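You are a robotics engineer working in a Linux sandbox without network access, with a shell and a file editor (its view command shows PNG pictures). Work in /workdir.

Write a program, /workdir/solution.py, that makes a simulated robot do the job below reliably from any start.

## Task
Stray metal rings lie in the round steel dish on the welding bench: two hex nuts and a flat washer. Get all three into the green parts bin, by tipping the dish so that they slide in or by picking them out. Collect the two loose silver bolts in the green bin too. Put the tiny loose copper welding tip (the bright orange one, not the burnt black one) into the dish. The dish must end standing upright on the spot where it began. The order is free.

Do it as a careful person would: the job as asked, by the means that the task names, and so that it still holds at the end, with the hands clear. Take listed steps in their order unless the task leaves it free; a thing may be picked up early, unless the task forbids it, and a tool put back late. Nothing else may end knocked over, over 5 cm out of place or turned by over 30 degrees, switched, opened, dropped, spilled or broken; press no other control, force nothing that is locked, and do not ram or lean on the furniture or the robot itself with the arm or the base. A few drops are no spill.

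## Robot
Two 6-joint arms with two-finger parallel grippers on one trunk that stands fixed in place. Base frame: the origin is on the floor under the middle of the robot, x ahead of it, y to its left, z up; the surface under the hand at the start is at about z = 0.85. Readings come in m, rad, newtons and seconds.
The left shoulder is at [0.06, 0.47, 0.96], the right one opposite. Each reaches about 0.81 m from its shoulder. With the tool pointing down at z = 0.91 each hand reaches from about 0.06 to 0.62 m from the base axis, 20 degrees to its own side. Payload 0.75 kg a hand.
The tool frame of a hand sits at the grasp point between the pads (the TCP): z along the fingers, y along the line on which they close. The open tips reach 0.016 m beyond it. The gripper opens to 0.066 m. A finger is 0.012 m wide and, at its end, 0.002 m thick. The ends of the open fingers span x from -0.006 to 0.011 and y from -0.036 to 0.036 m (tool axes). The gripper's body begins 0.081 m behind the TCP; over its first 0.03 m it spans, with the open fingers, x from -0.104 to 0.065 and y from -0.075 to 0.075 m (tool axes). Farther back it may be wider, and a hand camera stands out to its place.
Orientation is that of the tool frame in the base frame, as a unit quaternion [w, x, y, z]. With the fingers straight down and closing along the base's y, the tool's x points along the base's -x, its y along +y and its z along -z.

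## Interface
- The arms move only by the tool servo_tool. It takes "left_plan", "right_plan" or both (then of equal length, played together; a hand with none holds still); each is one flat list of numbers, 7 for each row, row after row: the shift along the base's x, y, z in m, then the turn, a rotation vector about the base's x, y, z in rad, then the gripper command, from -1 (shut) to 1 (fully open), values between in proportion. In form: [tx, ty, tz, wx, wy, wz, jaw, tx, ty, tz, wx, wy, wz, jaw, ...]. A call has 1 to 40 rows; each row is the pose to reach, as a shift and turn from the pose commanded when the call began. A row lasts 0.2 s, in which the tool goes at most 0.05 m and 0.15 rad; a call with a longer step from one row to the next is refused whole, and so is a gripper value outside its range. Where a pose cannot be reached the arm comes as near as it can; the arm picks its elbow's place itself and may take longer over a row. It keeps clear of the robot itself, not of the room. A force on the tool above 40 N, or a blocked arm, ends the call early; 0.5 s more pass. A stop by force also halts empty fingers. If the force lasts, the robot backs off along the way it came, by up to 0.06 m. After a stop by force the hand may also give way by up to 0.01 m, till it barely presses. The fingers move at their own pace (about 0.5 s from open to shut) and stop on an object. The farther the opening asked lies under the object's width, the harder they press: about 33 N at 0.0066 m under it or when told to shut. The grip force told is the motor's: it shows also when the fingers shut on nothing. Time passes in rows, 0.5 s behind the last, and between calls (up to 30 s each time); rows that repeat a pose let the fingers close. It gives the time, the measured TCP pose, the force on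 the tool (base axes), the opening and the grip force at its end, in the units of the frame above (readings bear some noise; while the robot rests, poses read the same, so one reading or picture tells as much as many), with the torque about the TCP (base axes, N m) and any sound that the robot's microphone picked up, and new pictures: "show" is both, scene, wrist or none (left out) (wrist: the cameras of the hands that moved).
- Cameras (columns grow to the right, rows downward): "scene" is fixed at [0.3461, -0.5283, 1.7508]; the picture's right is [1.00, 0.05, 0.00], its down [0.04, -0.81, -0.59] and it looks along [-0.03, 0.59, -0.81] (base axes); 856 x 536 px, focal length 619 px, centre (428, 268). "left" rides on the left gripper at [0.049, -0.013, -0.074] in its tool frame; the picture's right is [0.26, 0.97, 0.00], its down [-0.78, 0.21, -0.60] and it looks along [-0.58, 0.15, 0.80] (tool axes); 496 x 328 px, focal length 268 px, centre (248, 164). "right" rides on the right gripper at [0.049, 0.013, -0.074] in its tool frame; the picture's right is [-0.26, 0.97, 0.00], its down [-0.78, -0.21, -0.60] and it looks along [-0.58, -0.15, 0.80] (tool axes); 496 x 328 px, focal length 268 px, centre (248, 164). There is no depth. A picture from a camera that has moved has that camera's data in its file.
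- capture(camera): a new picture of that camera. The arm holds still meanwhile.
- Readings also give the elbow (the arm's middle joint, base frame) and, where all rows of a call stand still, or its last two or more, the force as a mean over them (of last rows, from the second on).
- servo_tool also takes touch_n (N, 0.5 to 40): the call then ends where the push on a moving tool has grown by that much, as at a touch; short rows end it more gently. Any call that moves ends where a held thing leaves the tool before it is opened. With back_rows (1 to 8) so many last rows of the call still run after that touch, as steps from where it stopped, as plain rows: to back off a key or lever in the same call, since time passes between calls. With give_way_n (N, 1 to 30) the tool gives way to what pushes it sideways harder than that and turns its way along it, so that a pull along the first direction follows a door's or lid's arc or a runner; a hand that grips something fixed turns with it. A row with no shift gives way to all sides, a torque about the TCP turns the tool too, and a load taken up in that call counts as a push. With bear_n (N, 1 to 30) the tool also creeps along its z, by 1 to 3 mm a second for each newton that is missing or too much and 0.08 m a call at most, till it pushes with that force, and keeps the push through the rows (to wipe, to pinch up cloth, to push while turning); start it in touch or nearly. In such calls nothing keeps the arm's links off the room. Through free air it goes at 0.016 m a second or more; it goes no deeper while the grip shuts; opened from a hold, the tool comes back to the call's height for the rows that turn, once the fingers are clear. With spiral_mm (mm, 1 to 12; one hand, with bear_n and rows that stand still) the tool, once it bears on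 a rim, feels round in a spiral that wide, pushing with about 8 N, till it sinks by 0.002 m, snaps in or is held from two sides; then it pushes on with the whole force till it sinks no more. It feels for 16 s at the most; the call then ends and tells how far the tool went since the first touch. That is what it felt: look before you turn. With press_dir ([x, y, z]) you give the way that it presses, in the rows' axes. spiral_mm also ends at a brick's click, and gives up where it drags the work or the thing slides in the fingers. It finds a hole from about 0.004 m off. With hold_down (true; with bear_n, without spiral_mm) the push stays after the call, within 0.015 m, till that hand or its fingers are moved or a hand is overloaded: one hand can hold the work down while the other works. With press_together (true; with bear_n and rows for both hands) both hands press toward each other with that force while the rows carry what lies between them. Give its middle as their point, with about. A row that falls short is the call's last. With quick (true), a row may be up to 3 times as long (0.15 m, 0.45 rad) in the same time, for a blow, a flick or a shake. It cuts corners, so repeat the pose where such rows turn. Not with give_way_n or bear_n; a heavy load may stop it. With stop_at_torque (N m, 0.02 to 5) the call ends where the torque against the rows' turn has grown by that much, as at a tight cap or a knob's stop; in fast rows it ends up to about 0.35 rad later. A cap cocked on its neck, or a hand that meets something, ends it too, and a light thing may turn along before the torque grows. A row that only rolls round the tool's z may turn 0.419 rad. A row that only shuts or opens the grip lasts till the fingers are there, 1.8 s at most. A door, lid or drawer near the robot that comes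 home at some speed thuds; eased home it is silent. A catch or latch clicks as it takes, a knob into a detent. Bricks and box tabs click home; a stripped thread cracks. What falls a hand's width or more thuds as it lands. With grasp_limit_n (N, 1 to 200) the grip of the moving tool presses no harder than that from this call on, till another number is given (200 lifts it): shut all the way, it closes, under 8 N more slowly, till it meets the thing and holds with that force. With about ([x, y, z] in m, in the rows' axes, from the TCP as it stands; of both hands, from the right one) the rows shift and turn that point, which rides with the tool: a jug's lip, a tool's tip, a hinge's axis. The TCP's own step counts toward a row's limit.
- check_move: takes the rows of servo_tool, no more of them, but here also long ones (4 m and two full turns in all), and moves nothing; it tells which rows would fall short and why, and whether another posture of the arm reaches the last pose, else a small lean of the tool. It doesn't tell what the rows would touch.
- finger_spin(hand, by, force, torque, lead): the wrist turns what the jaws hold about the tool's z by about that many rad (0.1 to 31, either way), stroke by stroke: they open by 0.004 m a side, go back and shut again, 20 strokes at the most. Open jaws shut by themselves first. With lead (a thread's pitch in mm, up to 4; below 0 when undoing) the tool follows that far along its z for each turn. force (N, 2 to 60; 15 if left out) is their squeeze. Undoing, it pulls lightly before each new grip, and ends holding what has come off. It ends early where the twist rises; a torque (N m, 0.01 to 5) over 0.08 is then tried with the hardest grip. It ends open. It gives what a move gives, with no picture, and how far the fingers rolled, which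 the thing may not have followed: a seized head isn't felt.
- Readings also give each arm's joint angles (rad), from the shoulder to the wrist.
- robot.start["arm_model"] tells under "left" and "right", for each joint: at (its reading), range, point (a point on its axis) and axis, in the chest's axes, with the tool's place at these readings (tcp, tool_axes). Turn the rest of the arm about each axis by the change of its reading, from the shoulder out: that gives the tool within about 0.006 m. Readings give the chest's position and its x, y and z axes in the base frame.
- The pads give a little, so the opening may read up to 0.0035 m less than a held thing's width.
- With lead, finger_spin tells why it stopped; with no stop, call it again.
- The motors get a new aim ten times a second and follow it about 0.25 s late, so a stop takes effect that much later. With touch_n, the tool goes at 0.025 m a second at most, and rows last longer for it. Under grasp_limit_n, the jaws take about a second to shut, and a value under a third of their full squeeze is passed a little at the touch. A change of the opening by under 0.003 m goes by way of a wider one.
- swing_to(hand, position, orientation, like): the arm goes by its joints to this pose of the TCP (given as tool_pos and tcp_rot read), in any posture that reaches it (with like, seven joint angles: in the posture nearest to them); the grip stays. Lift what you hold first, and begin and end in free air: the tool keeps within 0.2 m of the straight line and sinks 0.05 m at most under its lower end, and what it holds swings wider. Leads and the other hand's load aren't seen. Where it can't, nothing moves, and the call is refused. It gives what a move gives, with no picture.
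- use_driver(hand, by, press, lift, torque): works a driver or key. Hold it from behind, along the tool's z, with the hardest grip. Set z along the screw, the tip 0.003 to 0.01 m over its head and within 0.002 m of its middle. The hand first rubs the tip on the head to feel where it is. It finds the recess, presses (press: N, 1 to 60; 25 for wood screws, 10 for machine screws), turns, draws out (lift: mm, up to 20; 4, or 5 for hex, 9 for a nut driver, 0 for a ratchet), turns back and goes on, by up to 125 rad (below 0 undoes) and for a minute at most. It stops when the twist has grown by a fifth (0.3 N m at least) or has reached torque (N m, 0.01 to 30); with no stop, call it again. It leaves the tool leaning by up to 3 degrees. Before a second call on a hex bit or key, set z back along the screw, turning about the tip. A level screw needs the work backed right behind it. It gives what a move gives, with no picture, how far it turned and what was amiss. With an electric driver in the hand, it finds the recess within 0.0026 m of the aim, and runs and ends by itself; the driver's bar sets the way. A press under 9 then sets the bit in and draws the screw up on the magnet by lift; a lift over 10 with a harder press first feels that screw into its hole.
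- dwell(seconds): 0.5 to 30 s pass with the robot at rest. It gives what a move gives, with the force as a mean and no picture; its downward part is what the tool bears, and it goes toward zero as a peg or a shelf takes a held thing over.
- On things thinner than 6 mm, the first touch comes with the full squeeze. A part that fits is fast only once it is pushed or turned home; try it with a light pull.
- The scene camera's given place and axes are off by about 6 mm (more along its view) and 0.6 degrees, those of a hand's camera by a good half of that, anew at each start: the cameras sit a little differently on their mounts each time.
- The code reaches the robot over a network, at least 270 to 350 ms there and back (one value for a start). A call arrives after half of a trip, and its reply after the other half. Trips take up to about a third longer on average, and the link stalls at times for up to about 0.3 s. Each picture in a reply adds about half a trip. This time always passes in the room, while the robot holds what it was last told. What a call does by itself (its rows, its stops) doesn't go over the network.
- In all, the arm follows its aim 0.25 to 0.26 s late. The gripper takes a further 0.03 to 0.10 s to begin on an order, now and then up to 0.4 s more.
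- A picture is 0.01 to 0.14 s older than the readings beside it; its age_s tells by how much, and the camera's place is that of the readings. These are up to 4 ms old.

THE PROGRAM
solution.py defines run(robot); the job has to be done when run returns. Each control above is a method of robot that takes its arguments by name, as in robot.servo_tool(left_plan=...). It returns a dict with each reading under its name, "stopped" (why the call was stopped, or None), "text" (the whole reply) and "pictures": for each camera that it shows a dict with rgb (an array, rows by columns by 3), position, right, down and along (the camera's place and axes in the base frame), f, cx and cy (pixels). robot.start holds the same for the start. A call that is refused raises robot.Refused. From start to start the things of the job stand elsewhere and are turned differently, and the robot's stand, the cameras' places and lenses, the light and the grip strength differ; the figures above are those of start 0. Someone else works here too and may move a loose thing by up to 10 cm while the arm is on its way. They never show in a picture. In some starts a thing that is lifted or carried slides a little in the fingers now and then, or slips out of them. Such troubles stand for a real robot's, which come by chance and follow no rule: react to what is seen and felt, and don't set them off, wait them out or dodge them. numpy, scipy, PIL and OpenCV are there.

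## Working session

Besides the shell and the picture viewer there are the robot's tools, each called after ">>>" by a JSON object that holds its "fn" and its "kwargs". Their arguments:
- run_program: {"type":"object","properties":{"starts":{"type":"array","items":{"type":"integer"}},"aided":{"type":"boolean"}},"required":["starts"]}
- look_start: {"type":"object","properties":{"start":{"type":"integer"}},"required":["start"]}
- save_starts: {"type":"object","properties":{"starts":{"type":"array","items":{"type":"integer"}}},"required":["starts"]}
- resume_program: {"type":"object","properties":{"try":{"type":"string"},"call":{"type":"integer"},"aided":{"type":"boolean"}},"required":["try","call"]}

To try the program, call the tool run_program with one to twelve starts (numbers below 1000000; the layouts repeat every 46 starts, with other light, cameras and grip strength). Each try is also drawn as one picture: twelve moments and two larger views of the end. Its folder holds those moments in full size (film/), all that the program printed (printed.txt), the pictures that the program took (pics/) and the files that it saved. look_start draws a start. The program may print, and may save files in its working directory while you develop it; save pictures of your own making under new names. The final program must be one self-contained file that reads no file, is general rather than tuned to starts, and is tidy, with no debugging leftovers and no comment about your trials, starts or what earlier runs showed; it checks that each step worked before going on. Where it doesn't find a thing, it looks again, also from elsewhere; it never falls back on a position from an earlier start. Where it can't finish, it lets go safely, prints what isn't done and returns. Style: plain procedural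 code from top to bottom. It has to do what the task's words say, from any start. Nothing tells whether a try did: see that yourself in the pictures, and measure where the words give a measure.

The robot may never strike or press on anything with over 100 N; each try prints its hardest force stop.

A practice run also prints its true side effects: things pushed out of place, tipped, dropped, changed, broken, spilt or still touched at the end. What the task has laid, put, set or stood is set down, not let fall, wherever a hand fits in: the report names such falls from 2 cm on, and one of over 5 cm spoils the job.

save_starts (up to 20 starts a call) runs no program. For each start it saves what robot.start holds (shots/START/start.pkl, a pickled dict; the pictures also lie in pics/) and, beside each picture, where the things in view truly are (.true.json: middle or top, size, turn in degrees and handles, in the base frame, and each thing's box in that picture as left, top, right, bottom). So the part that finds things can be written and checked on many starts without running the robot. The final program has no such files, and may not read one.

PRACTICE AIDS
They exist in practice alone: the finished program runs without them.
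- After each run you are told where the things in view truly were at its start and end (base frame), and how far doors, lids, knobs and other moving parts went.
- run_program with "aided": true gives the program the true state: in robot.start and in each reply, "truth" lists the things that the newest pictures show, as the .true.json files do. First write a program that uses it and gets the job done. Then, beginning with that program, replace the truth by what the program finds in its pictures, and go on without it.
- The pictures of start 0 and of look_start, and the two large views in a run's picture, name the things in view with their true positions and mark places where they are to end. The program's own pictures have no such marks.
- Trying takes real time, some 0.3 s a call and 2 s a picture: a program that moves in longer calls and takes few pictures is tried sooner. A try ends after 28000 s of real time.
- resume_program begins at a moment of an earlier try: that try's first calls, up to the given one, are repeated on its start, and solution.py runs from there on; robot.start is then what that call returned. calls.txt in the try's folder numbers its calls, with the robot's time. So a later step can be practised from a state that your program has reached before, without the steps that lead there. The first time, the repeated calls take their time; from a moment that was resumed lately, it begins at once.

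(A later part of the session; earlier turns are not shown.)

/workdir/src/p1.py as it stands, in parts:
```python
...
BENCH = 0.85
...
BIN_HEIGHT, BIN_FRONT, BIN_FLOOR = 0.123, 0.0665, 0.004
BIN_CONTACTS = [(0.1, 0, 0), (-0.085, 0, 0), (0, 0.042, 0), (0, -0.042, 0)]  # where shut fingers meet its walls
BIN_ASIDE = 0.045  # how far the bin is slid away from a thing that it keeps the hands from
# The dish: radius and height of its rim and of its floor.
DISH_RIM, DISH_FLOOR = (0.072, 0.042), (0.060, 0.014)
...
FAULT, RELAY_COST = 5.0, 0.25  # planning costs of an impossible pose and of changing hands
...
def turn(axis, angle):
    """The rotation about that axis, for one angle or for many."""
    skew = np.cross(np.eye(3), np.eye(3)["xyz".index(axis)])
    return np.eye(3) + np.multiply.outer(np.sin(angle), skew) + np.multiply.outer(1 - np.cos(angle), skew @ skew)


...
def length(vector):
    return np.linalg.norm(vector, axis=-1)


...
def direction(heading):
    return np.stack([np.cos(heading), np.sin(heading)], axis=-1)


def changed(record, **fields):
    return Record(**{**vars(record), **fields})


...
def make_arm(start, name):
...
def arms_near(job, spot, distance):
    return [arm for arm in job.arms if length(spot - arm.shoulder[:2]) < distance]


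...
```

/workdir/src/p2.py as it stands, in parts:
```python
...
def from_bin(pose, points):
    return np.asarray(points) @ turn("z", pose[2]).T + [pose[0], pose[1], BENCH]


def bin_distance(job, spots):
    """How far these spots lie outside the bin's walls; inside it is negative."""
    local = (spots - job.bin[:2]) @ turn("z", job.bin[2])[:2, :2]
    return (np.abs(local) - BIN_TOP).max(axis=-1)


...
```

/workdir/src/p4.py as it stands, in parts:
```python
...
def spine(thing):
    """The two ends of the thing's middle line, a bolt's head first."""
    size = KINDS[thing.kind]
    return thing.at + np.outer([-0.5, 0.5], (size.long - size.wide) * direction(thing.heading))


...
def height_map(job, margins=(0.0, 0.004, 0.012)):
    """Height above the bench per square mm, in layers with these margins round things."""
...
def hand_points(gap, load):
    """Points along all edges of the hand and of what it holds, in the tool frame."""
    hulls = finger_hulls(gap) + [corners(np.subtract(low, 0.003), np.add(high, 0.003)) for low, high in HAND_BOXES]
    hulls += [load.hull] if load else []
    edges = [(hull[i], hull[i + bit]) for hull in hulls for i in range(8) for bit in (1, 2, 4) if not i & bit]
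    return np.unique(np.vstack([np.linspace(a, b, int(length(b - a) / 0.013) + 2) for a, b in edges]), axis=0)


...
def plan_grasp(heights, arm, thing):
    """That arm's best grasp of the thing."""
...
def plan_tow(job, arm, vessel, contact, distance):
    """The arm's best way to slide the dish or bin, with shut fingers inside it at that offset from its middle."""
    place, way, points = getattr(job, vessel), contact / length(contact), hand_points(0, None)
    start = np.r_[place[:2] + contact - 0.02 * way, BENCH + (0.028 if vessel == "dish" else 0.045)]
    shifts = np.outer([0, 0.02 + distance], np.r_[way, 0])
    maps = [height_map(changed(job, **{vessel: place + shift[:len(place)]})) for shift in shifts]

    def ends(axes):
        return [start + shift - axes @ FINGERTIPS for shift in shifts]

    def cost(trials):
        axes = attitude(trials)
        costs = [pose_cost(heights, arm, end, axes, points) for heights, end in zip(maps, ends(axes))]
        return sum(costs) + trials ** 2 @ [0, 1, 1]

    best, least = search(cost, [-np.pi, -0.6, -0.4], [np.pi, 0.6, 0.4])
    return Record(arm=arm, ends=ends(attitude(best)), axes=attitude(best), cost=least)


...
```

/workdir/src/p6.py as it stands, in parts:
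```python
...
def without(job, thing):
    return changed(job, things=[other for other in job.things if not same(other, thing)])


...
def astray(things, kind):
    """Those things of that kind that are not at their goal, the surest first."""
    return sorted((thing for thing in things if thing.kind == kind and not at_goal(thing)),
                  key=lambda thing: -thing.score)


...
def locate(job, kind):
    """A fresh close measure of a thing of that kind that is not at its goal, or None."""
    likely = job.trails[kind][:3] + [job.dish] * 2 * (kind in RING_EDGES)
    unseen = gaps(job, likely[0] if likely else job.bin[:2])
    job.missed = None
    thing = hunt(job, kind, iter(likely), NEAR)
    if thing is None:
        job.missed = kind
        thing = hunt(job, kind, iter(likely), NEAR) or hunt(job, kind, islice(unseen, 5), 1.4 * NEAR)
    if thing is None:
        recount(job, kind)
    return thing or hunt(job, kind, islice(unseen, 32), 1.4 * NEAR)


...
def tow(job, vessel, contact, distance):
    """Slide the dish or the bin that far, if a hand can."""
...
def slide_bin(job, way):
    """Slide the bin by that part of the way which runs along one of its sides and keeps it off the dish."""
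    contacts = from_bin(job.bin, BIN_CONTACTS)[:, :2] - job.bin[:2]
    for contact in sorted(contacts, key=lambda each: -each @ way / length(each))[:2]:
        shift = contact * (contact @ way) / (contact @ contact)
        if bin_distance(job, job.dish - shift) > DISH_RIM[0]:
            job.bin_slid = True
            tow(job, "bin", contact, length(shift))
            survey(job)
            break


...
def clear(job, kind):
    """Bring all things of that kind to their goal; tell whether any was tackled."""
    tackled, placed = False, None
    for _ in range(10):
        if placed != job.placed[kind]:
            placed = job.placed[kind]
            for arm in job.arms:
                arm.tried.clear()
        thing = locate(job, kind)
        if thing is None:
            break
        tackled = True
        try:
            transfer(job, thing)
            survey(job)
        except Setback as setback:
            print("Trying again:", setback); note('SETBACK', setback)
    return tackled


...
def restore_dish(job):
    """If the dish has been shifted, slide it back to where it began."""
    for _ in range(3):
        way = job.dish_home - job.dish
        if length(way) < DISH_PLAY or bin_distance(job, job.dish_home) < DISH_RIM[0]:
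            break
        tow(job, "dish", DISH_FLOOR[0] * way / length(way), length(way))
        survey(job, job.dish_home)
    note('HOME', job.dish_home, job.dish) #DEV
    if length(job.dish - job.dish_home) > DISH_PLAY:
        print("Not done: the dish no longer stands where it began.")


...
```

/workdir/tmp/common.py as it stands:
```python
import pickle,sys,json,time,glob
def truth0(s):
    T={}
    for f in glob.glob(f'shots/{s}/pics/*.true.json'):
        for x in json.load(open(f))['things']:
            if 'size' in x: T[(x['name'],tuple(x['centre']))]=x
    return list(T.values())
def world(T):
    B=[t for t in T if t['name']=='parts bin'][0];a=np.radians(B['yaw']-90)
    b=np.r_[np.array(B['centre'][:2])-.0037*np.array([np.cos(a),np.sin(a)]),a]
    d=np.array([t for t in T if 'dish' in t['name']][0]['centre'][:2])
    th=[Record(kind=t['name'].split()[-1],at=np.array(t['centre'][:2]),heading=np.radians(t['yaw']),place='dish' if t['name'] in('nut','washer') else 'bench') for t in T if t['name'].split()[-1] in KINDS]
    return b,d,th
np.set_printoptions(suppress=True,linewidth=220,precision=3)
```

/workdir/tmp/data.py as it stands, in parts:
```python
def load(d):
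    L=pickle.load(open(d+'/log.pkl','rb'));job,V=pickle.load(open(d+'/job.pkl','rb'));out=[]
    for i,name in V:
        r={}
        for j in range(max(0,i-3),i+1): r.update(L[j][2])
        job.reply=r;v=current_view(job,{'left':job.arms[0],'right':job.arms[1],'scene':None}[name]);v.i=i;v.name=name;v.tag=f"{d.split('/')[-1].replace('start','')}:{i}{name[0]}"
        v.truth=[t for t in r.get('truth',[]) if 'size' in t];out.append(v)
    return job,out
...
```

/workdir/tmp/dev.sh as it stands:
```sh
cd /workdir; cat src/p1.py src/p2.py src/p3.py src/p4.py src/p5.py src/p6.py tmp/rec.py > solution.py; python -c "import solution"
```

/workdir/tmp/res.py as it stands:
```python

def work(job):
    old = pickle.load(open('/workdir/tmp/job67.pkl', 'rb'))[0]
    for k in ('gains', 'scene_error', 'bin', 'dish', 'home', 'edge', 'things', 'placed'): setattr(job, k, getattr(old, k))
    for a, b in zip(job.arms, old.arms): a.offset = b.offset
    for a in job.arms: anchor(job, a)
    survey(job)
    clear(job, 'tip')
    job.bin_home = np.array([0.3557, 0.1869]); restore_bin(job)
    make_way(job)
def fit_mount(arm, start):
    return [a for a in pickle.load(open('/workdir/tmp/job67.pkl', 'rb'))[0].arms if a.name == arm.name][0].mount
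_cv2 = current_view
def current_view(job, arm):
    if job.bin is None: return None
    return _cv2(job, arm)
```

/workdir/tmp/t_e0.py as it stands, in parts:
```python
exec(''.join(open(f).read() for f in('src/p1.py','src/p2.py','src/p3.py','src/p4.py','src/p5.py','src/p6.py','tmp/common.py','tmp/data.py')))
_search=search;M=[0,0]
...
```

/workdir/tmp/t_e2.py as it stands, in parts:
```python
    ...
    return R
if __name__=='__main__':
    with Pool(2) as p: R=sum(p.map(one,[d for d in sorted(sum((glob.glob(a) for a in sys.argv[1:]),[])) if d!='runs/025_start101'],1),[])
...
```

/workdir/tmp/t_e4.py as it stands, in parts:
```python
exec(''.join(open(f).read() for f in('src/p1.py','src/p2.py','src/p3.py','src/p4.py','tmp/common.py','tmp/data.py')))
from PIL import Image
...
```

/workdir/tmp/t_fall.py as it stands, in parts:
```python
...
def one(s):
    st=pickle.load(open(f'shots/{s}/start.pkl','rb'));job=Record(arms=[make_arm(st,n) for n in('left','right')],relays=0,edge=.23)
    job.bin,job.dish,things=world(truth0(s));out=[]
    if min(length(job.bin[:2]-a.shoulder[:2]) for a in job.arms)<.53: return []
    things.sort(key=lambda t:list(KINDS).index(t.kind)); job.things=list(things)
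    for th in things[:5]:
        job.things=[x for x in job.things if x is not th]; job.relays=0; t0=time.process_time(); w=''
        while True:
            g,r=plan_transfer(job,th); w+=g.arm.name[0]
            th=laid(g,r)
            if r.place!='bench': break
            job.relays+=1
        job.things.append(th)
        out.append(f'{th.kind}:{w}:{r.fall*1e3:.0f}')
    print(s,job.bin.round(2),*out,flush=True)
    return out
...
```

```bash
cd /workdir; cat tmp/track.py | head -20; for s in 47; do echo == $s; awk '/EXP END/{f=1} f' runs/026_start$s/notes.txt | grep -E "PLAN|SETBACK|GAP|AIM|SEEN.*washer" | cut -c1-220 | head -36; done; echo == 65;  grep -E "TOW|PLAN bolt|moved" runs/026_start65/notes.txt | cut -c1-250 | head
```

```text
import pickle,numpy as np,sys
L=pickle.load(open(sys.argv[1]+'/log.pkl','rb'));seen=set()
for i,(n,k,r) in enumerate(L):
    for t in r.get('truth',[]):
        if sys.argv[2] in t['name'] and 'size' in t:
            v=str((t['centre'],t['yaw'],t['tilt']))
            if v not in seen: print(i,r.get('time'),v,r.get('left_tool_pos'),r.get('right_tool_pos'));seen.add(v)
== 47
[244] SETBACK the bin has been moved
[381] SEEN right dish None washer bench [ 0.561 -0.298] 0.45
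[394] SEEN right dish None washer bench [ 0.559 -0.299] 0.45
[450] SEEN right dish None washer bench [ 0.556 -0.292] 0.45
[456] SEEN right dish None washer bench [ 0.549 -0.293] 0.45
[456] PLAN washer [ 0.5493 -0.2933] right [170.  -1.  -1.] 0.0 0.038 0.28 bench [0.3436 0.0296] [-170.   -2.   -1.] 0.0 0.25
[474] AIM washer False -1.0 -3.4 -0.1 [0. 0.]
[475] GAP washer 0.0073
[547] SEEN left dish [ 0.4255 -0.1475] washer dish [ 0.434 -0.135] 0.45
[547] PLAN washer [ 0.434  -0.1353] left [-59. -39.   3.] 0.0 0.038 1.2 bin [0.5436 0.1854] [-75.   4.   2.] 0.008 0.3
[556] SETBACK the washer is not seen where it was
[624] SEEN left dish None washer bench [0.343 0.032] 0.45
[624] PLAN washer [0.3428 0.0317] left [165.  -2.   0.] 0.0 0.038 0.3 bin [0.5415 0.1687] [-74.  -1.  -2.] 0.001 0.3
[632] SETBACK the washer is not seen where it was
[673] SEEN left dish None washer bench [0.347 0.037] 0.45
[673] PLAN washer [0.3467 0.0372] left [-97.   2.  -1.] 0.0 0.038 0.39 bin [0.5361 0.169 ] [-77.  -2.  -6.] 0.002 0.34
[682] SEEN left dish None washer bench [0.347 0.035] 0.45
[691] SEEN left dish None washer bench [0.347 0.036] 0.45
[691] AIM washer True 2.0 -1.3 -1.4 [-0.   1.4]
[692] GAP washer 0.0186
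[738] PLAN nut [ 0.4338 -0.1456] left [-66. -42.   4.] 0.0 0.033 0.3 bin [0.5574 0.1458] [-75. -21.   4.] 0.003 0.07
[749] SETBACK the nut is not seen where it was
[797] PLAN nut [ 0.4345 -0.1432] left [-53. -43.   6.] 0.0 0.033 0.4 bin [0.52   0.2094] [107. -12.   5.] 0.004 0.11
[819] AIM nut False -43.0 -1.8 -1.9 [0. 0.]
[820] GAP nut 0.0181
[960] SEEN left dish [ 0.4315 -0.146 ] washer bin [0.542 0.161] 0.35
[1162] PLAN bolt [0.334  0.1846] left [-126.   27.    2.] -0.005 0.038 0.18 bin [0.5064 0.1753] [-74.   7.  -3.] 0.01 0.11
[1171] SETBACK the bolt is not seen where it was
[1179] PLAN bolt [0.4768 0.3403] left [176.  16.   3.] 0.003 0.038 0.11 bin [0.5112 0.1704] [-73.   5.  -2.] 0.006 0.1
[1199] AIM bolt True 16.0 -3.2 1.7 [-0.1 -0.3]
[1200] GAP bolt 0.0084
[1220] PLAN bolt [0.3342 0.1848] left [-128.   26.    3.] -0.001 0.038 0.18 bin [0.5498 0.18  ] [-74.   5.   5.] 0.01 0.11
[1237] AIM bolt False 26.0 -1.8 0.9 [0. 0.]
[1238] GAP bolt 0.0084
[1256] PLAN tip [ 0.6192 -0.0856] right [ 76. -36.  -5.] 0.0 0.034 0.27 dish [ 0.4345 -0.1457] [ 33. -36.  -2.] 0.0 0.04
[1274] AIM tip True -36.0 -2.8 0.5 [ 0.1 -0.2]
== 65
[861] PLAN bolt [0.6259 0.1514] left [-60. -23.   1.] 0.003 0.038 0.12 bin [ 0.4876 -0.0146] [104.  25.  -1.] 0.055 0.84
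[868] SETBACK the bolt has been moved
[884] PLAN bolt [0.4812 0.2284] left [-79.  -2.   1.] 0.0 0.038 0.1 bin [ 0.4861 -0.0124] [103.  24.  -1.] 0.056 0.93
[921] TOW bin right [-0.0834 -0.0166] 0.04287442895103878 [array([ 0.4774, -0.0296,  0.9102]), array([ 0.4157, -0.0419,  0.9102])] 5.65
```

```bash
cd /workdir && for s in 101 49 60 72; do echo == $s; awk '/EXP END/{f=1} f' runs/026_start$s/notes.txt | grep -E "EXP|PLAN [nw]|SETBACK|GAP [nw]|AIM [nw]" | cut -c1-130 | head -16; done
```

```text
== 101
[163] EXP END
[189] PLAN washer [ 0.4265 -0.096 ] right [-167.   -0.    0.] 0.0 0.038 0.05 bench [0.3508 0.0252] [-172.    2.    2.] 0.001 0.1
[208] AIM washer False -0.0 -2.3 -0.6 [0. 0.]
[209] GAP washer 0.0022
[269] PLAN washer [0.3527 0.0271] left [170.  -1.  -1.] 0.0 0.038 0.09 bin [0.5388 0.1536] [108.  -1.  -1.] 0.0 0.08
[288] AIM washer True -1.0 -2.6 -0.7 [ 0.3 -0.2]
[289] GAP washer 0.0022
[342] PLAN nut [ 0.5337 -0.3043] right [171.  -1.  -0.] 0.0 0.033 0.07 bench [0.3501 0.018 ] [110.  -0.  -2.] 0.001 0.09
[357] AIM nut False -1.0 -4.6 1.9 [0. 0.]
[358] GAP nut 0.0073
[423] PLAN nut [ 0.5489 -0.275 ] right [-138.    6.    0.] 0.0 0.033 0.15 bench [0.3516 0.0217] [-76.  13.   3.] 0.002 0.18
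[444] AIM nut False 6.0 -5.2 -0.3 [0. 0.]
[445] GAP nut 0.0074
[455] SETBACK the nut cannot be set down in the bench
[543] PLAN nut [0.3508 0.0305] left [-159.   -2.   -0.] 0.0 0.033 0.06 bin [0.5379 0.1101] [-75. -10.  -1.] 0.001 0.06
[562] AIM nut False -2.0 -2.6 1.0 [0. 0.]
== 49
[172] EXP END
[198] PLAN washer [ 0.3878 -0.3008] right [-173.   -0.   -0.] 0.0 0.038 0.07 bin [ 0.3975 -0.0066] [-75.  -1.  -0.] 0.0 0.06
[217] AIM washer False -0.0 -1.7 -0.1 [0. 0.]
[218] GAP washer 0.0024
[282] PLAN nut [ 0.4639 -0.2013] right [-160.    4.   -0.] 0.0 0.033 0.1 bin [0.3868 0.0266] [104.  -4.  -4.] 0.002 0.1
[301] AIM nut False 4.0 -2.8 -0.2 [0. 0.]
[302] GAP nut 0.0075
[819] PLAN nut [ 0.3474 -0.2977] right [-168.    1.   -0.] 0.0 0.033 0.08 bin [0.4311 0.0472] [103. -11. -13.] 0.005 0.12
[836] AIM nut True 1.0 -1.4 -1.3 [ 1.9 -0.9]
[837] GAP nut 0.0075
== 60
[164] EXP END
[190] PLAN washer [ 0.3881 -0.067 ] left [136.  15.   0.] 0.0 0.038 0.19 bin [0.4814 0.1983] [65.  2.  0.] 0.003 0.07
[212] AIM washer True 15.0 -3.0 0.6 [2.7 1.2]
[213] GAP washer 0.0022
[243] PLAN nut [ 0.5579 -0.31  ] right [-114.   -0.    0.] 0.0 0.033 0.04 bench [0.3182 0.0498] [115.  -1.  -1.] 0.001 0.06
[256] AIM nut True -0.0 1.2 -0.3 [0.5 0.8]
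[257] GAP nut 0.0154
[281] PLAN nut [0.3178 0.0517] left [82. -7. -0.] 0.0 0.033 0.06 bin [0.4825 0.1562] [-117.   -7.   -0.] 0.0 0.05
[300] AIM nut True -7.0 -2.4 -0.6 [-0.1  0.9]
[301] GAP nut 0.0175
[347] PLAN nut [0.3491 0.0687] left [84. -9. -0.] 0.0 0.033 0.06 bin [0.4479 0.1766] [-118.   -6.   -5.] 0.001 0.06
[368] AIM nut False -9.0 -3.2 0.5 [0. 0.]
[369] GAP nut 0.0073
== 72
[158] EXP END
[186] PLAN washer [ 0.3802 -0.0446] left [-50. -10.  -1.] 0.0 0.038 0.12 bin [0.546 0.118] [ 39. -16.  -4.] 0.002 0.07
[207] AIM washer True -10.0 -6.1 6.7 [ 5.6 -5.7]
[219] AIM washer True -10.0 -4.9 -3.0 [-1.9  1.3]
[229] AIM washer True -10.0 -5.1 -0.3 [1.1 1. ]
[230] GAP washer 0.022
[278] PLAN nut [ 0.4273 -0.2031] right [-107.    1.    0.] 0.0 0.033 0.06 bench [0.3524 0.0182] [-58.   1.   0.] 0.0 0.05
[295] AIM nut False 1.0 -1.7 0.8 [0. 0.]
[296] GAP nut 0.0073
[361] PLAN nut [ 0.5408 -0.3016] right [178.   3.  -0.] 0.0 0.033 0.13 bench [0.3452 0.0234] [-145.    6.   -0.] 0.0 0.12
[379] AIM nut False 3.0 -1.9 0.5 [0. 0.]
[380] GAP nut 0.0075
[390] SETBACK the nut cannot be set down in the bench
[1013] SETBACK the right arm fell short
```

```bash
cd /workdir && export OMP_NUM_THREADS=1 OPENBLAS_NUM_THREADS=1 && ls shots | tr '\n' ' ' && cat > tmp/t_mc.py <<'E'
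exec(''.join(open(f).read() for f in('src/p1.py','src/p2.py','src/p3.py','src/p4.py','src/p5.py','src/p6.py','tmp/common.py')))
from multiprocessing import Pool
cv2.setNumThreads(1)
def one(s):
    st=pickle.load(open(f'shots/{s}/start.pkl','rb'));b,d,th=world(truth0(s));rng=np.random.default_rng(s);out=[]
    base=Record(arms=[make_arm(st,n) for n in('left','right')],bin=b,dish=d,things=[t for t in th if t.place=='bench'],edge=.2,relays=0)
    for k in list(range(len(base.things)+1))*6:
        for _ in range(50):
            sh=direction(rng.uniform(0,7))*rng.uniform(.05,.1);job=changed(base,things=[changed(t) for t in base.things])
            if k<len(job.things): job.things[k].at=job.things[k].at+sh;T=[job.things[k]]
            else: job.bin=b+np.r_[sh,0];T=job.things
            if bin_distance(job,d)>.08 and all(bin_distance(job,spine(t)).min()>.022 and length(spine(t)-d).min()>.09 and t.at[0]>.24 and arms_near(job,t.at,.76) for t in T): break
        else: continue
        bad=[]
        for t in T:
            if bin_distance(job,t.at)>.16 or (bin_distance(job,t.at)>.1 and arms_near(job,t.at,.6)): continue
            j=without(job,t);H=height_map(j)
            if not any(plan_grasp(H,a,t).cost<FAULT for a in sorted(arms_near(job,t.at,.82),key=lambda a:length(a.shoulder[:2]-t.at))): bad.append((j,t))
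        out.append((s,k,bad))
    return out
if __name__=='__main__':
    with Pool(2) as p: R=sum(p.map(one,[s for s in range(36) if glob.glob(f'shots/{s}/start.pkl')],1),[])
    pickle.dump(R,open('tmp/mc.pkl','wb'));print(len(R),sum(bool(r[2]) for r in R))
    for s,k,bad in R:
        for j,t in bad: print(s,k,t.kind,t.at,round(float(bin_distance(j,t.at)),3),[round(float(length(t.at-a.shoulder[:2])),2) for a in j.arms])
E
time timeout 570 python tmp/t_mc.py | head -70
```

```text
0 1 10 101 11 12 13 14 15 16 17 18 19 2 20 21 22 23 24 25 26 27 28 29 3 30 31 32 33 34 35 4 5 6 7 8 9 846 9
4 2 tip [0.693 0.087] 0.114 [0.74, 0.84]
4 2 tip [0.579 0.133] 0.03 [0.62, 0.8]
4 2 tip [0.625 0.112] 0.066 [0.67, 0.81]
6 3 bolt [0.538 0.104] 0.051 [0.6, 0.75]
6 3 bolt [0.538 0.104] 0.046 [0.6, 0.75]
7 1 bolt [0.517 0.182] 0.037 [0.54, 0.8]
15 2 tip [0.556 0.039] 0.044 [0.66, 0.71]
20 2 tip [0.567 0.098] 0.074 [0.63, 0.76]
21 2 tip [0.502 0.119] 0.044 [0.56, 0.74]
real	4m3.246s
user	7m18.816s
sys	0m23.814s
```

```bash
cd /workdir && export OMP_NUM_THREADS=1 OPENBLAS_NUM_THREADS=1 && cat > tmp/t_mc2.py <<'E'
src=''.join(open(f).read() for f in('src/p1.py','src/p2.py','src/p3.py','src/p4.py','src/p5.py','src/p6.py','tmp/common.py'))
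exec(src.replace('else 0.045)]','else TH[0])]'));TH=[.045]
from multiprocessing import Pool
cv2.setNumThreads(1)
def one(c):
    s,j,t=c;o=f"{s} {t.kind} {t.at} bin {j.bin} dish {j.dish}\n";away=(j.bin[:2]-t.at)/length(j.bin[:2]-t.at)
    for c in from_bin(j.bin,BIN_CONTACTS)[:,:2]-j.bin[:2]:
        w=c/length(c)
        if w@away<-.5: continue
        j2=changed(j,bin=j.bin+np.r_[.045*w,0]);H=height_map(j2)
        g=min(plan_grasp(H,a,t).cost for a in arms_near(j,t.at,.82));T=[]
        for h in(.045,.08):
            TH[0]=h;T+=[min(plan_tow(j,a,'bin',c,.045).cost for a in j.arms),min(plan_tow(j2,a,'bin',[x for x in from_bin(j.bin,BIN_CONTACTS)[:,:2]-j.bin[:2] if x@w<-.01][0],.045).cost for a in j.arms)]
        o+=f"   way {w} len {length(c):.3f} away {w@away:.2f} dishgap {bin_distance(j2,j.dish)-.072:.3f} grasp {g:.2f} tow(there,back)@45,80 {np.array(T)}\n"
    return o
if __name__=='__main__':
    C=[(s,j,t) for s,k,bad in pickle.load(open('tmp/mc.pkl','rb')) for j,t in bad]
    j=pickle.load(open('runs/026_start65/job.pkl','rb'))[0];t=astray(j.things,'bolt')[0];print([(x.kind,x.place,x.at) for x in j.things])
    for a in j.arms: a.tried.clear()
    C.append((65,without(j,t),t))
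    with Pool(2) as p: print(''.join(p.map(one,C,1)))
E
time timeout 570 python tmp/t_mc2.py | cut -c1-260
```

```text
Traceback (most recent call last):
  File "/workdir/tmp/t_mc2.py", line 18, in <module>
    j=pickle.load(open('runs/026_start65/job.pkl','rb'))[0];t=astray(j.things,'bolt')[0];print([(x.kind,x.place,x.at) for x in j.things])
                                                              ~~~~~~~~~~~~~~~~~~~~~~~^^^
IndexError: list index out of range

real	0m0.713s
user	0m0.592s
sys	0m0.094s
```

```bash
cd /workdir && export OMP_NUM_THREADS=1 OPENBLAS_NUM_THREADS=1 && sed -i "s/t=astray(j.things,'bolt')\[0\];/t=Record(kind='bolt',at=np.array([.681,.068]),heading=np.radians(110),place='bench');/" tmp/t_mc2.py && time timeout 570 python tmp/t_mc2.py | cut -c1-260
```

```text
[('tip', 'dish', array([ 0.508, -0.205])), ('bolt', 'bin', array([0.491, 0.008])), ('nut', 'bin', array([ 0.582, -0.021]))]
4 tip [0.693 0.087] bin [ 0.419  0.184 -2.775] dish [ 0.37  -0.032]
   way [-0.934 -0.358] len 0.100 away 0.76 dishgap 0.037 grasp 0.82 tow(there,back)@45,80 [0.    0.011 0.    0.   ]
   way [-0.358  0.934] len 0.042 away 0.65 dishgap 0.082 grasp 5.61 tow(there,back)@45,80 [0.    0.001 0.    0.   ]
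4 tip [0.579 0.133] bin [ 0.419  0.184 -2.775] dish [ 0.37  -0.032]
   way [-0.934 -0.358] len 0.100 away 0.78 dishgap 0.037 grasp 0.79 tow(there,back)@45,80 [0.    0.011 0.    0.   ]
   way [-0.358  0.934] len 0.042 away 0.63 dishgap 0.082 grasp 0.38 tow(there,back)@45,80 [0.    0.001 0.    0.   ]
4 tip [0.625 0.112] bin [ 0.419  0.184 -2.775] dish [ 0.37  -0.032]
   way [-0.934 -0.358] len 0.100 away 0.76 dishgap 0.037 grasp 0.60 tow(there,back)@45,80 [0.    0.011 0.    0.   ]
   way [-0.358  0.934] len 0.042 away 0.65 dishgap 0.082 grasp 0.23 tow(there,back)@45,80 [0.    0.001 0.    0.   ]
6 bolt [0.538 0.104] bin [ 0.414  0.079 -4.416] dish [ 0.42  -0.217]
   way [-0.292  0.956] len 0.100 away 0.10 dishgap 0.140 grasp 6.25 tow(there,back)@45,80 [0.    0.053 0.    0.058]
   way [ 0.292 -0.956] len 0.085 away -0.10 dishgap 0.050 grasp 6.27 tow(there,back)@45,80 [0.156 0.    0.079 0.   ]
   way [-0.956 -0.292] len 0.042 away 1.00 dishgap 0.095 grasp 0.07 tow(there,back)@45,80 [0. 0. 0. 0.]
6 bolt [0.538 0.104] bin [ 0.425  0.061 -4.416] dish [ 0.42  -0.217]
   way [-0.292  0.956] len 0.100 away -0.07 dishgap 0.119 grasp 6.45 tow(there,back)@45,80 [0.    0.094 0.    0.11 ]
   way [ 0.292 -0.956] len 0.085 away 0.07 dishgap 0.029 grasp 5.95 tow(there,back)@45,80 [0.179 0.    0.064 0.   ]
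   way [-0.956 -0.292] len 0.042 away 1.00 dishgap 0.074 grasp 0.11 tow(there,back)@45,80 [0.    0.001 0.    0.005]
7 bolt [0.517 0.182] bin [ 0.406  0.171 -1.501] dish [ 0.37  -0.095]
   way [ 0.07  -0.998] len 0.100 away 0.03 dishgap 0.028 grasp 6.38 tow(there,back)@45,80 [0.001 0.006 0.006 0.   ]
   way [-0.07   0.998] len 0.085 away -0.03 dishgap 0.118 grasp 6.30 tow(there,back)@45,80 [0.007 0.    0.    0.   ]
   way [-0.998 -0.07 ] len 0.042 away 1.00 dishgap 0.073 grasp 0.08 tow(there,back)@45,80 [0.001 0.002 0.    0.   ]
15 tip [0.556 0.039] bin [ 0.405  0.098 -0.332] dish [ 0.42  -0.105]
   way [-0.946  0.326] len 0.085 away 1.00 dishgap 0.040 grasp 0.73 tow(there,back)@45,80 [0.004 0.024 0.    0.04 ]
   way [0.326 0.946] len 0.042 away 0.04 dishgap 0.085 grasp 0.81 tow(there,back)@45,80 [0. 0. 0. 0.]
   way [-0.326 -0.946] len 0.042 away -0.04 dishgap -0.005 grasp 6.71 tow(there,back)@45,80 [0.001 0.    0.    0.   ]
20 tip [0.567 0.098] bin [ 0.423  0.222 -1.606] dish [ 0.42  -0.028]
   way [0.035 0.999] len 0.085 away 0.62 dishgap 0.105 grasp 0.14 tow(there,back)@45,80 [0.01 0.   0.   0.  ]
   way [-0.999  0.035] len 0.042 away 0.78 dishgap 0.060 grasp 0.04 tow(there,back)@45,80 [0.    0.001 0.    0.   ]
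21 tip [0.502 0.119] bin [ 0.352  0.183 -3.403] dish [ 0.37  -0.085]
   way [-0.966  0.259] len 0.100 away 0.99 dishgap 0.107 grasp 0.04 tow(there,back)@45,80 [0.    0.016 0.    0.   ]
   way [-0.259 -0.966] len 0.042 away -0.14 dishgap 0.062 grasp 0.98 tow(there,back)@45,80 [0.001 0.    0.    0.   ]
   way [0.259 0.966] len 0.042 away 0.14 dishgap 0.152 grasp 0.92 tow(there,back)@45,80 [0. 0. 0. 0.]
65 bolt [0.681 0.068] bin [ 0.54  -0.011  0.197] dish [ 0.51  -0.197]
   way [-0.981 -0.195] len 0.085 away 0.95 dishgap 0.029 grasp 0.60 tow(there,back)@45,80 [ 5.639 12.901  0.1    6.561]
   way [-0.195  0.981] len 0.042 away -0.31 dishgap 0.074 grasp 8.16 tow(there,back)@45,80 [11.757  6.584  0.302  0.379]
   way [ 0.195 -0.981] len 0.042 away 0.31 dishgap -0.016 grasp 0.41 tow(there,back)@45,80 [6.204 6.325 0.204 0.508]

real	1m45.932s
user	3m11.983s
sys	0m14.564s
```

```bash
cd /workdir && grep -H TOW runs/*/notes.txt | cut -c1-200; python tmp/track.py runs/018_start67 bin | cut -c1-60 | head; python tmp/track.py runs/019_start67 bin | cut -c1-60| head -20
```

```text
runs/015_start31/notes.txt:[45] TOW right [ 0.4735 -0.257 ] [ 0.5035 -0.327 ] 0.0
runs/015_start31/notes.txt:[55] TOW right [ 0.5035 -0.32  ] [ 0.4735 -0.257 ] 0.0
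runs/015_start32/notes.txt:[44] TOW right [ 0.376 -0.173] [ 0.406 -0.243] 0.0
runs/015_start32/notes.txt:[55] TOW right [ 0.4   -0.239] [ 0.376 -0.173] 0.0
runs/018_start67/notes.txt:[36] TOW bin left [-0.097   0.0244] 0.035 [array([0.2965, 0.1356, 0.911 ]), array([0.2432, 0.149 , 0.911 ])] 0.0
runs/019_start67/notes.txt:[39] TOW bin left [-0.097   0.0244] 0.04290592676474115 [array([0.2966, 0.1356, 0.911 ]), array([0.2356, 0.1509, 0.911 ])] 0.0
runs/019_start67/notes.txt:[94] TOW bin left [0.01   0.0408] 0.061030678950470894 [array([0.344 , 0.1484, 0.911 ]), array([0.3634, 0.2271, 0.911 ])] 0.0
runs/026_start65/notes.txt:[921] TOW bin right [-0.0834 -0.0166] 0.04287442895103878 [array([ 0.4774, -0.0296,  0.9102]), array([ 0.4157, -0.0419,  0.9102])] 5.65
0 575.8 ([0.365, 0.117, 0.912], -104.0, 0) [0.2288, 0.4661, 
42 689.4 ([0.337, 0.124, 0.912], -104.0, 0) [0.2414, 0.1468,
43 691.7 ([0.336, 0.124, 0.912], -104.0, 0) [0.2398, 0.1459,
0 575.8 ([0.365, 0.117, 0.912], -104.0, 0) [0.2288, 0.4661, 
46 699.6 ([0.329, 0.126, 0.912], -104.0, 0) [0.2334, 0.1486,
47 701.9 ([0.328, 0.126, 0.912], -104.0, 0) [0.2323, 0.1483,
100 813.6 ([0.338, 0.185, 0.912], -107.0, 0) [0.3588, 0.2208
101 815.9 ([0.338, 0.186, 0.912], -107.0, 0) [0.358, 0.221, 
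```

```bash
cd /workdir && python - <<'E'
def sub(f,a,b):
    s=open(f).read();assert s.count(a)==1,(f,a,s.count(a));open(f,'w').write(s.replace(a,b))
sub('src/p1.py','''BIN_CONTACTS = [(0.1, 0, 0), (-0.085, 0, 0), (0, 0.042, 0), (0, -0.042, 0)]  # where shut fingers meet its walls
''','''# Where the tips of shut fingers are when the fingers meet each of its walls from within.
BIN_CONTACTS = np.array([(0.1, 0, 0.045), (-0.085, 0, 0.08), (0, 0.042, 0.045), (0, -0.042, 0.045)])
''')
sub('src/p4.py','''    place, way, points = getattr(job, vessel), contact / length(contact), hand_points(0, None)
    start = np.r_[place[:2] + contact - 0.02 * way, BENCH + (0.028 if vessel == "dish" else 0.045)]
    shifts = np.outer([0, 0.02 + distance], np.r_[way, 0])
''','''    place, way, points = getattr(job, vessel), np.r_[contact[:2] / length(contact[:2]), 0], hand_points(0, None)
    start, shifts = np.r_[place[:2], BENCH] + contact - 0.02 * way, np.outer([0, 0.02 + distance], way)
''')
sub('src/p6.py','''    contacts = from_bin(job.bin, BIN_CONTACTS)[:, :2] - job.bin[:2]
    for contact in sorted(contacts, key=lambda each: -each @ way / length(each))[:2]:
        shift = contact * (contact @ way) / (contact @ contact)
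        if bin_distance(job, job.dish - shift) > DISH_RIM[0]:
            job.bin_slid = True
            tow(job, "bin", contact, length(shift))
''','''    contacts = BIN_CONTACTS @ turn("z", job.bin[2]).T
    normals = contacts[:, :2] / length(contacts[:, None, :2])
    for wall in np.argsort(-normals @ way)[:2]:
        distance = normals[wall] @ way
        if bin_distance(job, job.dish - distance * normals[wall]) > DISH_RIM[0]:
            job.bin_slid = True
            tow(job, "bin", contacts[wall], distance)
''')
sub('src/p6.py','''tow(job, "dish", DISH_FLOOR[0] * way / length(way), length(way))''','''tow(job, "dish", np.r_[DISH_FLOOR[0] * way / length(way), (DISH_FLOOR[1] + DISH_RIM[1]) / 2], length(way))''')
sub('src/p6.py','''    job.missed = None
''','')
sub('src/p6.py','''    tackled, placed = False, None
''','''    tackled, placed, job.missed = False, None, None
''')
s=open('tmp/res.py').read().replace('tmp/job67.pkl','runs/026_start65/job.pkl').replace("'home', ","'dish_home', 'bin_home', ").replace("clear(job, 'tip')","job.things = [t for t in job.things if t.kind != 'tip']; job.trails['bolt'] = [np.array([.63, .15])]; clear(job, 'bolt')").replace("job.bin_home = np.array([0.3557, 0.1869]); ","")
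open('tmp/res65.py','w').write(s)
E
sh tmp/dev.sh && cat tmp/res65.py >> solution.py && python -c "import solution"; sed -n '905,923p' runs/026_start65/calls.txt | cut -c1-100; grep -E "^\[(89|90|91|92)" runs/026_start65/notes.txt | grep -vE "creep|move" | cut -c1-140 | tail -22
```

```text
905 2235.4 s servo_tool
906 2236.8 s servo_tool
907 2238.1 s servo_tool
908 2239.3 s servo_tool
909 2240.6 s servo_tool
910 2241.6 s servo_tool
911 2243.1 s servo_tool
912 2245.6 s servo_tool
913 2246.6 s swing_to
914 2250.9 s servo_tool
915 2251.5 s capture
916 2260.6 s swing_to
917 2264.7 s servo_tool
918 2265.0 s capture
919 2266.4 s swing_to
920 2268.2 s servo_tool
921 2269.3 s servo_tool
922 2275.7 s servo_tool
923 2276.8 s swing_to
[91] VIEW right [ 0.5065 -0.1955] 0.2 0.03
[91] travel right [ 0.488 -0.227  0.98 ] top 1.015 t 222.2
[895] TOUCH 0.012 [-0.9  0.3  0.4] 3.7 rot [ 0.1 -0.2  0. ]
[897] SEEN left dish None bolt bench [0.481 0.227] 0.65
[897] AIM bolt True -2.0 0.4 0.6 [ 0.7 -0. ]
[898] GAP bolt 0.0084
[898] travel left [ 0.485 -0.006  0.955] top 1.045 t 2220.8
[903] BINCHECK 220 0
[909] TOUCH 0 [-0.3  0.1 -2.9] 0.0 rot [ 0.1 -0.  -0.1]
[911] travel left [0.23 0.47 1.06] top 1.03 t 2243.1
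[915] SEEN None dish [ 0.514  -0.1955] bolt bin [0.491 0.006] 0.84; bolt bench [0.679 0.073] 0.77; tip bench [ 0.669 -0.27 ] 0.40
[915] VIEW left [0.6785 0.0727] 0.2 0.07
[915] travel left [0.635 0.127 0.958] top 1.03 t 2250.9
[918] BINCHECK 228 0
[921] SEEN left dish None bolt bench [0.679 0.065] 0.72
[921] TOW bin right [-0.0834 -0.0166] 0.04287442895103878 [array([ 0.4774, -0.0296,  0.9102]), array([ 0.4157, -0.0419,  0.9102])] 5.65
[921] travel left [0.23 0.47 1.06] top 1.03 t 2269.3
[925] SEEN None dish [ 0.514  -0.1955] bolt bin [0.49  0.006] 0.84; bolt bench [0.679 0.072] 0.81; tip bench [ 0.669 -0.27 ] 0.44
[925] SETBACK no hand can take the bolt from where it lies
[925] VIEW left [0.6787 0.0653] 0.2 0.17
[925] travel left [0.625 0.11  1.   ] top 1.03 t 2280.8
[928] BINCHECK 228 0
```

>>> {"fn": "resume_program", "kwargs": {"try": "026_start65", "call": 914, "aided": true}}

```text
start 65: the program ran to its end; ended at 2476 s after 84 calls; force stops 0; side effects: none; picture: runs/027_start65/film.png
truly, at the start (base frame, m): washer middle [0.508, -0.18, 0.865], turned -90.0 degrees; parts bin middle [0.539, -0.015, 0.912], turned 101.0 degrees; nut middle [0.532, -0.22, 0.868], turned -90.0 degrees; nut middle [0.484, -0.22, 0.868], turned -90.0 degrees; bolt middle [0.48, 0.226, 0.859], turned -78.0 degrees; bolt middle [0.625, 0.151, 0.859], turned 111.0 degrees; new contact tip middle [0.667, -0.269, 0.853], turned -174.0 degrees; steel parts dish middle [0.508, -0.2, 0.871], turned -90.0 degrees
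truly, at the end (base frame, m): washer middle [0.409, -0.297, 0.862], turned 22.0 degrees; parts bin middle [0.503, -0.021, 0.912], turned 101.0 degrees; nut middle [0.388, -0.3, 0.858], turned -173.0 degrees; bolt middle [0.455, -0.003, 0.862], turned -149.0 degrees; bolt middle [0.529, -0.014, 0.882], turned 126.0 degrees; new contact tip middle [0.667, -0.269, 0.853], turned -174.0 degrees; steel parts dish middle [0.51, -0.198, 0.871], turned -89.0 degrees
truly, parts that move: torch trigger slides from 0 (shut) to 4 (open) mm: -0 at the start, -0 to -0 on the way, -0 at the end; turntable speed dial turns from 0 (shut) to 180 (open) degrees: 90 at the start, 90 to 90 on the way, 90 at the end; turntable switch turns from 0 (shut) to 90 (open) degrees: -0 at the start, -0 to -0 on the way, -0 at the end; turntable plate turns from 0 (shut) to 360 (open) degrees: -0 at the start, -0 to -0 on the way, -0 at the end
Trying again: no hand can take the bolt from where it lies
Trying again: no hand can take the bolt from where it lies
Not done: 1 washer not known to be in the bin.
Not done: 1 nut not known to be in the bin.
```

```bash
cd /workdir && cp -r src bak/src_027 && sh tmp/dev.sh && cat tmp/rep.py; df -h /workdir | tail -1
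```

```text
exec(''.join(open(f).read() for f in('src/p1.py','tmp/common.py')))
import re
for d in sorted(sum((glob.glob(a) for a in sys.argv[1:] if a!='-v'),[])):
    L=pickle.load(open(d+'/log.pkl','rb'));N=open(d+'/notes.txt').read().split('\n');ev=[];ms=[];bc=[];plan=None
    for l in N:
        m=re.match(r'\[(\d+)\]\s+(.*)',l)
        if not m:
            if l: ev.append((9999,l))
            continue
        i,t=int(m[1]),re.sub(r'\s+',' ',m[2])
        if t.startswith('move'):
            v=np.fromstring(re.search(r'miss \[(.*?)\]',t)[1],sep=' ');ms.append(length(v))
            if length(v)>13: ev.append((i,t[:110]))
        if t.startswith('BINCHECK'): bc.append(list(map(int,t.split()[1:])))
        if t.startswith('PLAN'):
            plan=(i,t)
            if '-v' in sys.argv or float(t.split()[-1])>.3: ev.append(plan);plan=None
        if t.startswith('TOUCH'): touch=t
        if t.startswith('GAP'): touch+=' '+t
        if t.startswith('SETBACK'):
            if 'missed' in t or 'get down' in t: plan and ev.append(plan);t+=' | '+touch
            ev.append((i,t[:150]))
        if t.startswith('!!') and 'left the tool' not in t: ev.append((i,t[:100]))
        if t.startswith('Traceback'): ev.append((i,t))
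    last={}
    for i,(n,k,r) in enumerate(L):
        T=[t for t in r.get('truth',[]) if 'size' in t and (t['name'].split()[-1] in KINDS or t['name'].split()[-1] in('bin','dish'))]
        held=any(L[j][2].get(a+'_grip_force',0)>15 for a in('left','right') for j in(max(i-1,0),i))
        for name in {t['name'] for t in T}:
            now=[np.array(t['centre']) for t in T if t['name']==name];old=last.setdefault(name,[]);k=name.split()[-1]
            for c in now:
                if old and min(length(c-o) for o in old)<.0025: continue
                free=[j for j,o in enumerate(old) if min(length(o-x) for x in now)>=.0025]
                if len(old)<(KINDS[k].count if k in KINDS else 1) or not free: old.append(c);continue
                j=min(free,key=lambda j:length(old[j]-c))
                if k not in KINDS or (not held and length(c-old[j])>.012): ev.append((i,f"   truth {k} moved {((c-old[j])*1e3).round()} to {c}"))
                old[j]=c
    bc=np.array(bc or [[0,0]])
    print('==',d,'calls',len(L),'views',sum('VIEW' in l for l in N),'plans',sum('PLAN' in l for l in N),'miss',np.percentile(ms,[50,90,99]).round(1),'binchk min',bc[:,0].min(),'worst',bc[(bc[:,1]/(8+bc[:,0]/4)).argmax()],[l.split(']')[1][7:]+']' for l in N if 'calib' in l])
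    for i,t in sorted(ev,key=lambda e:e[0]): print(' ',i,t)
/dev/vda        252G   15G   68G  18% /
```

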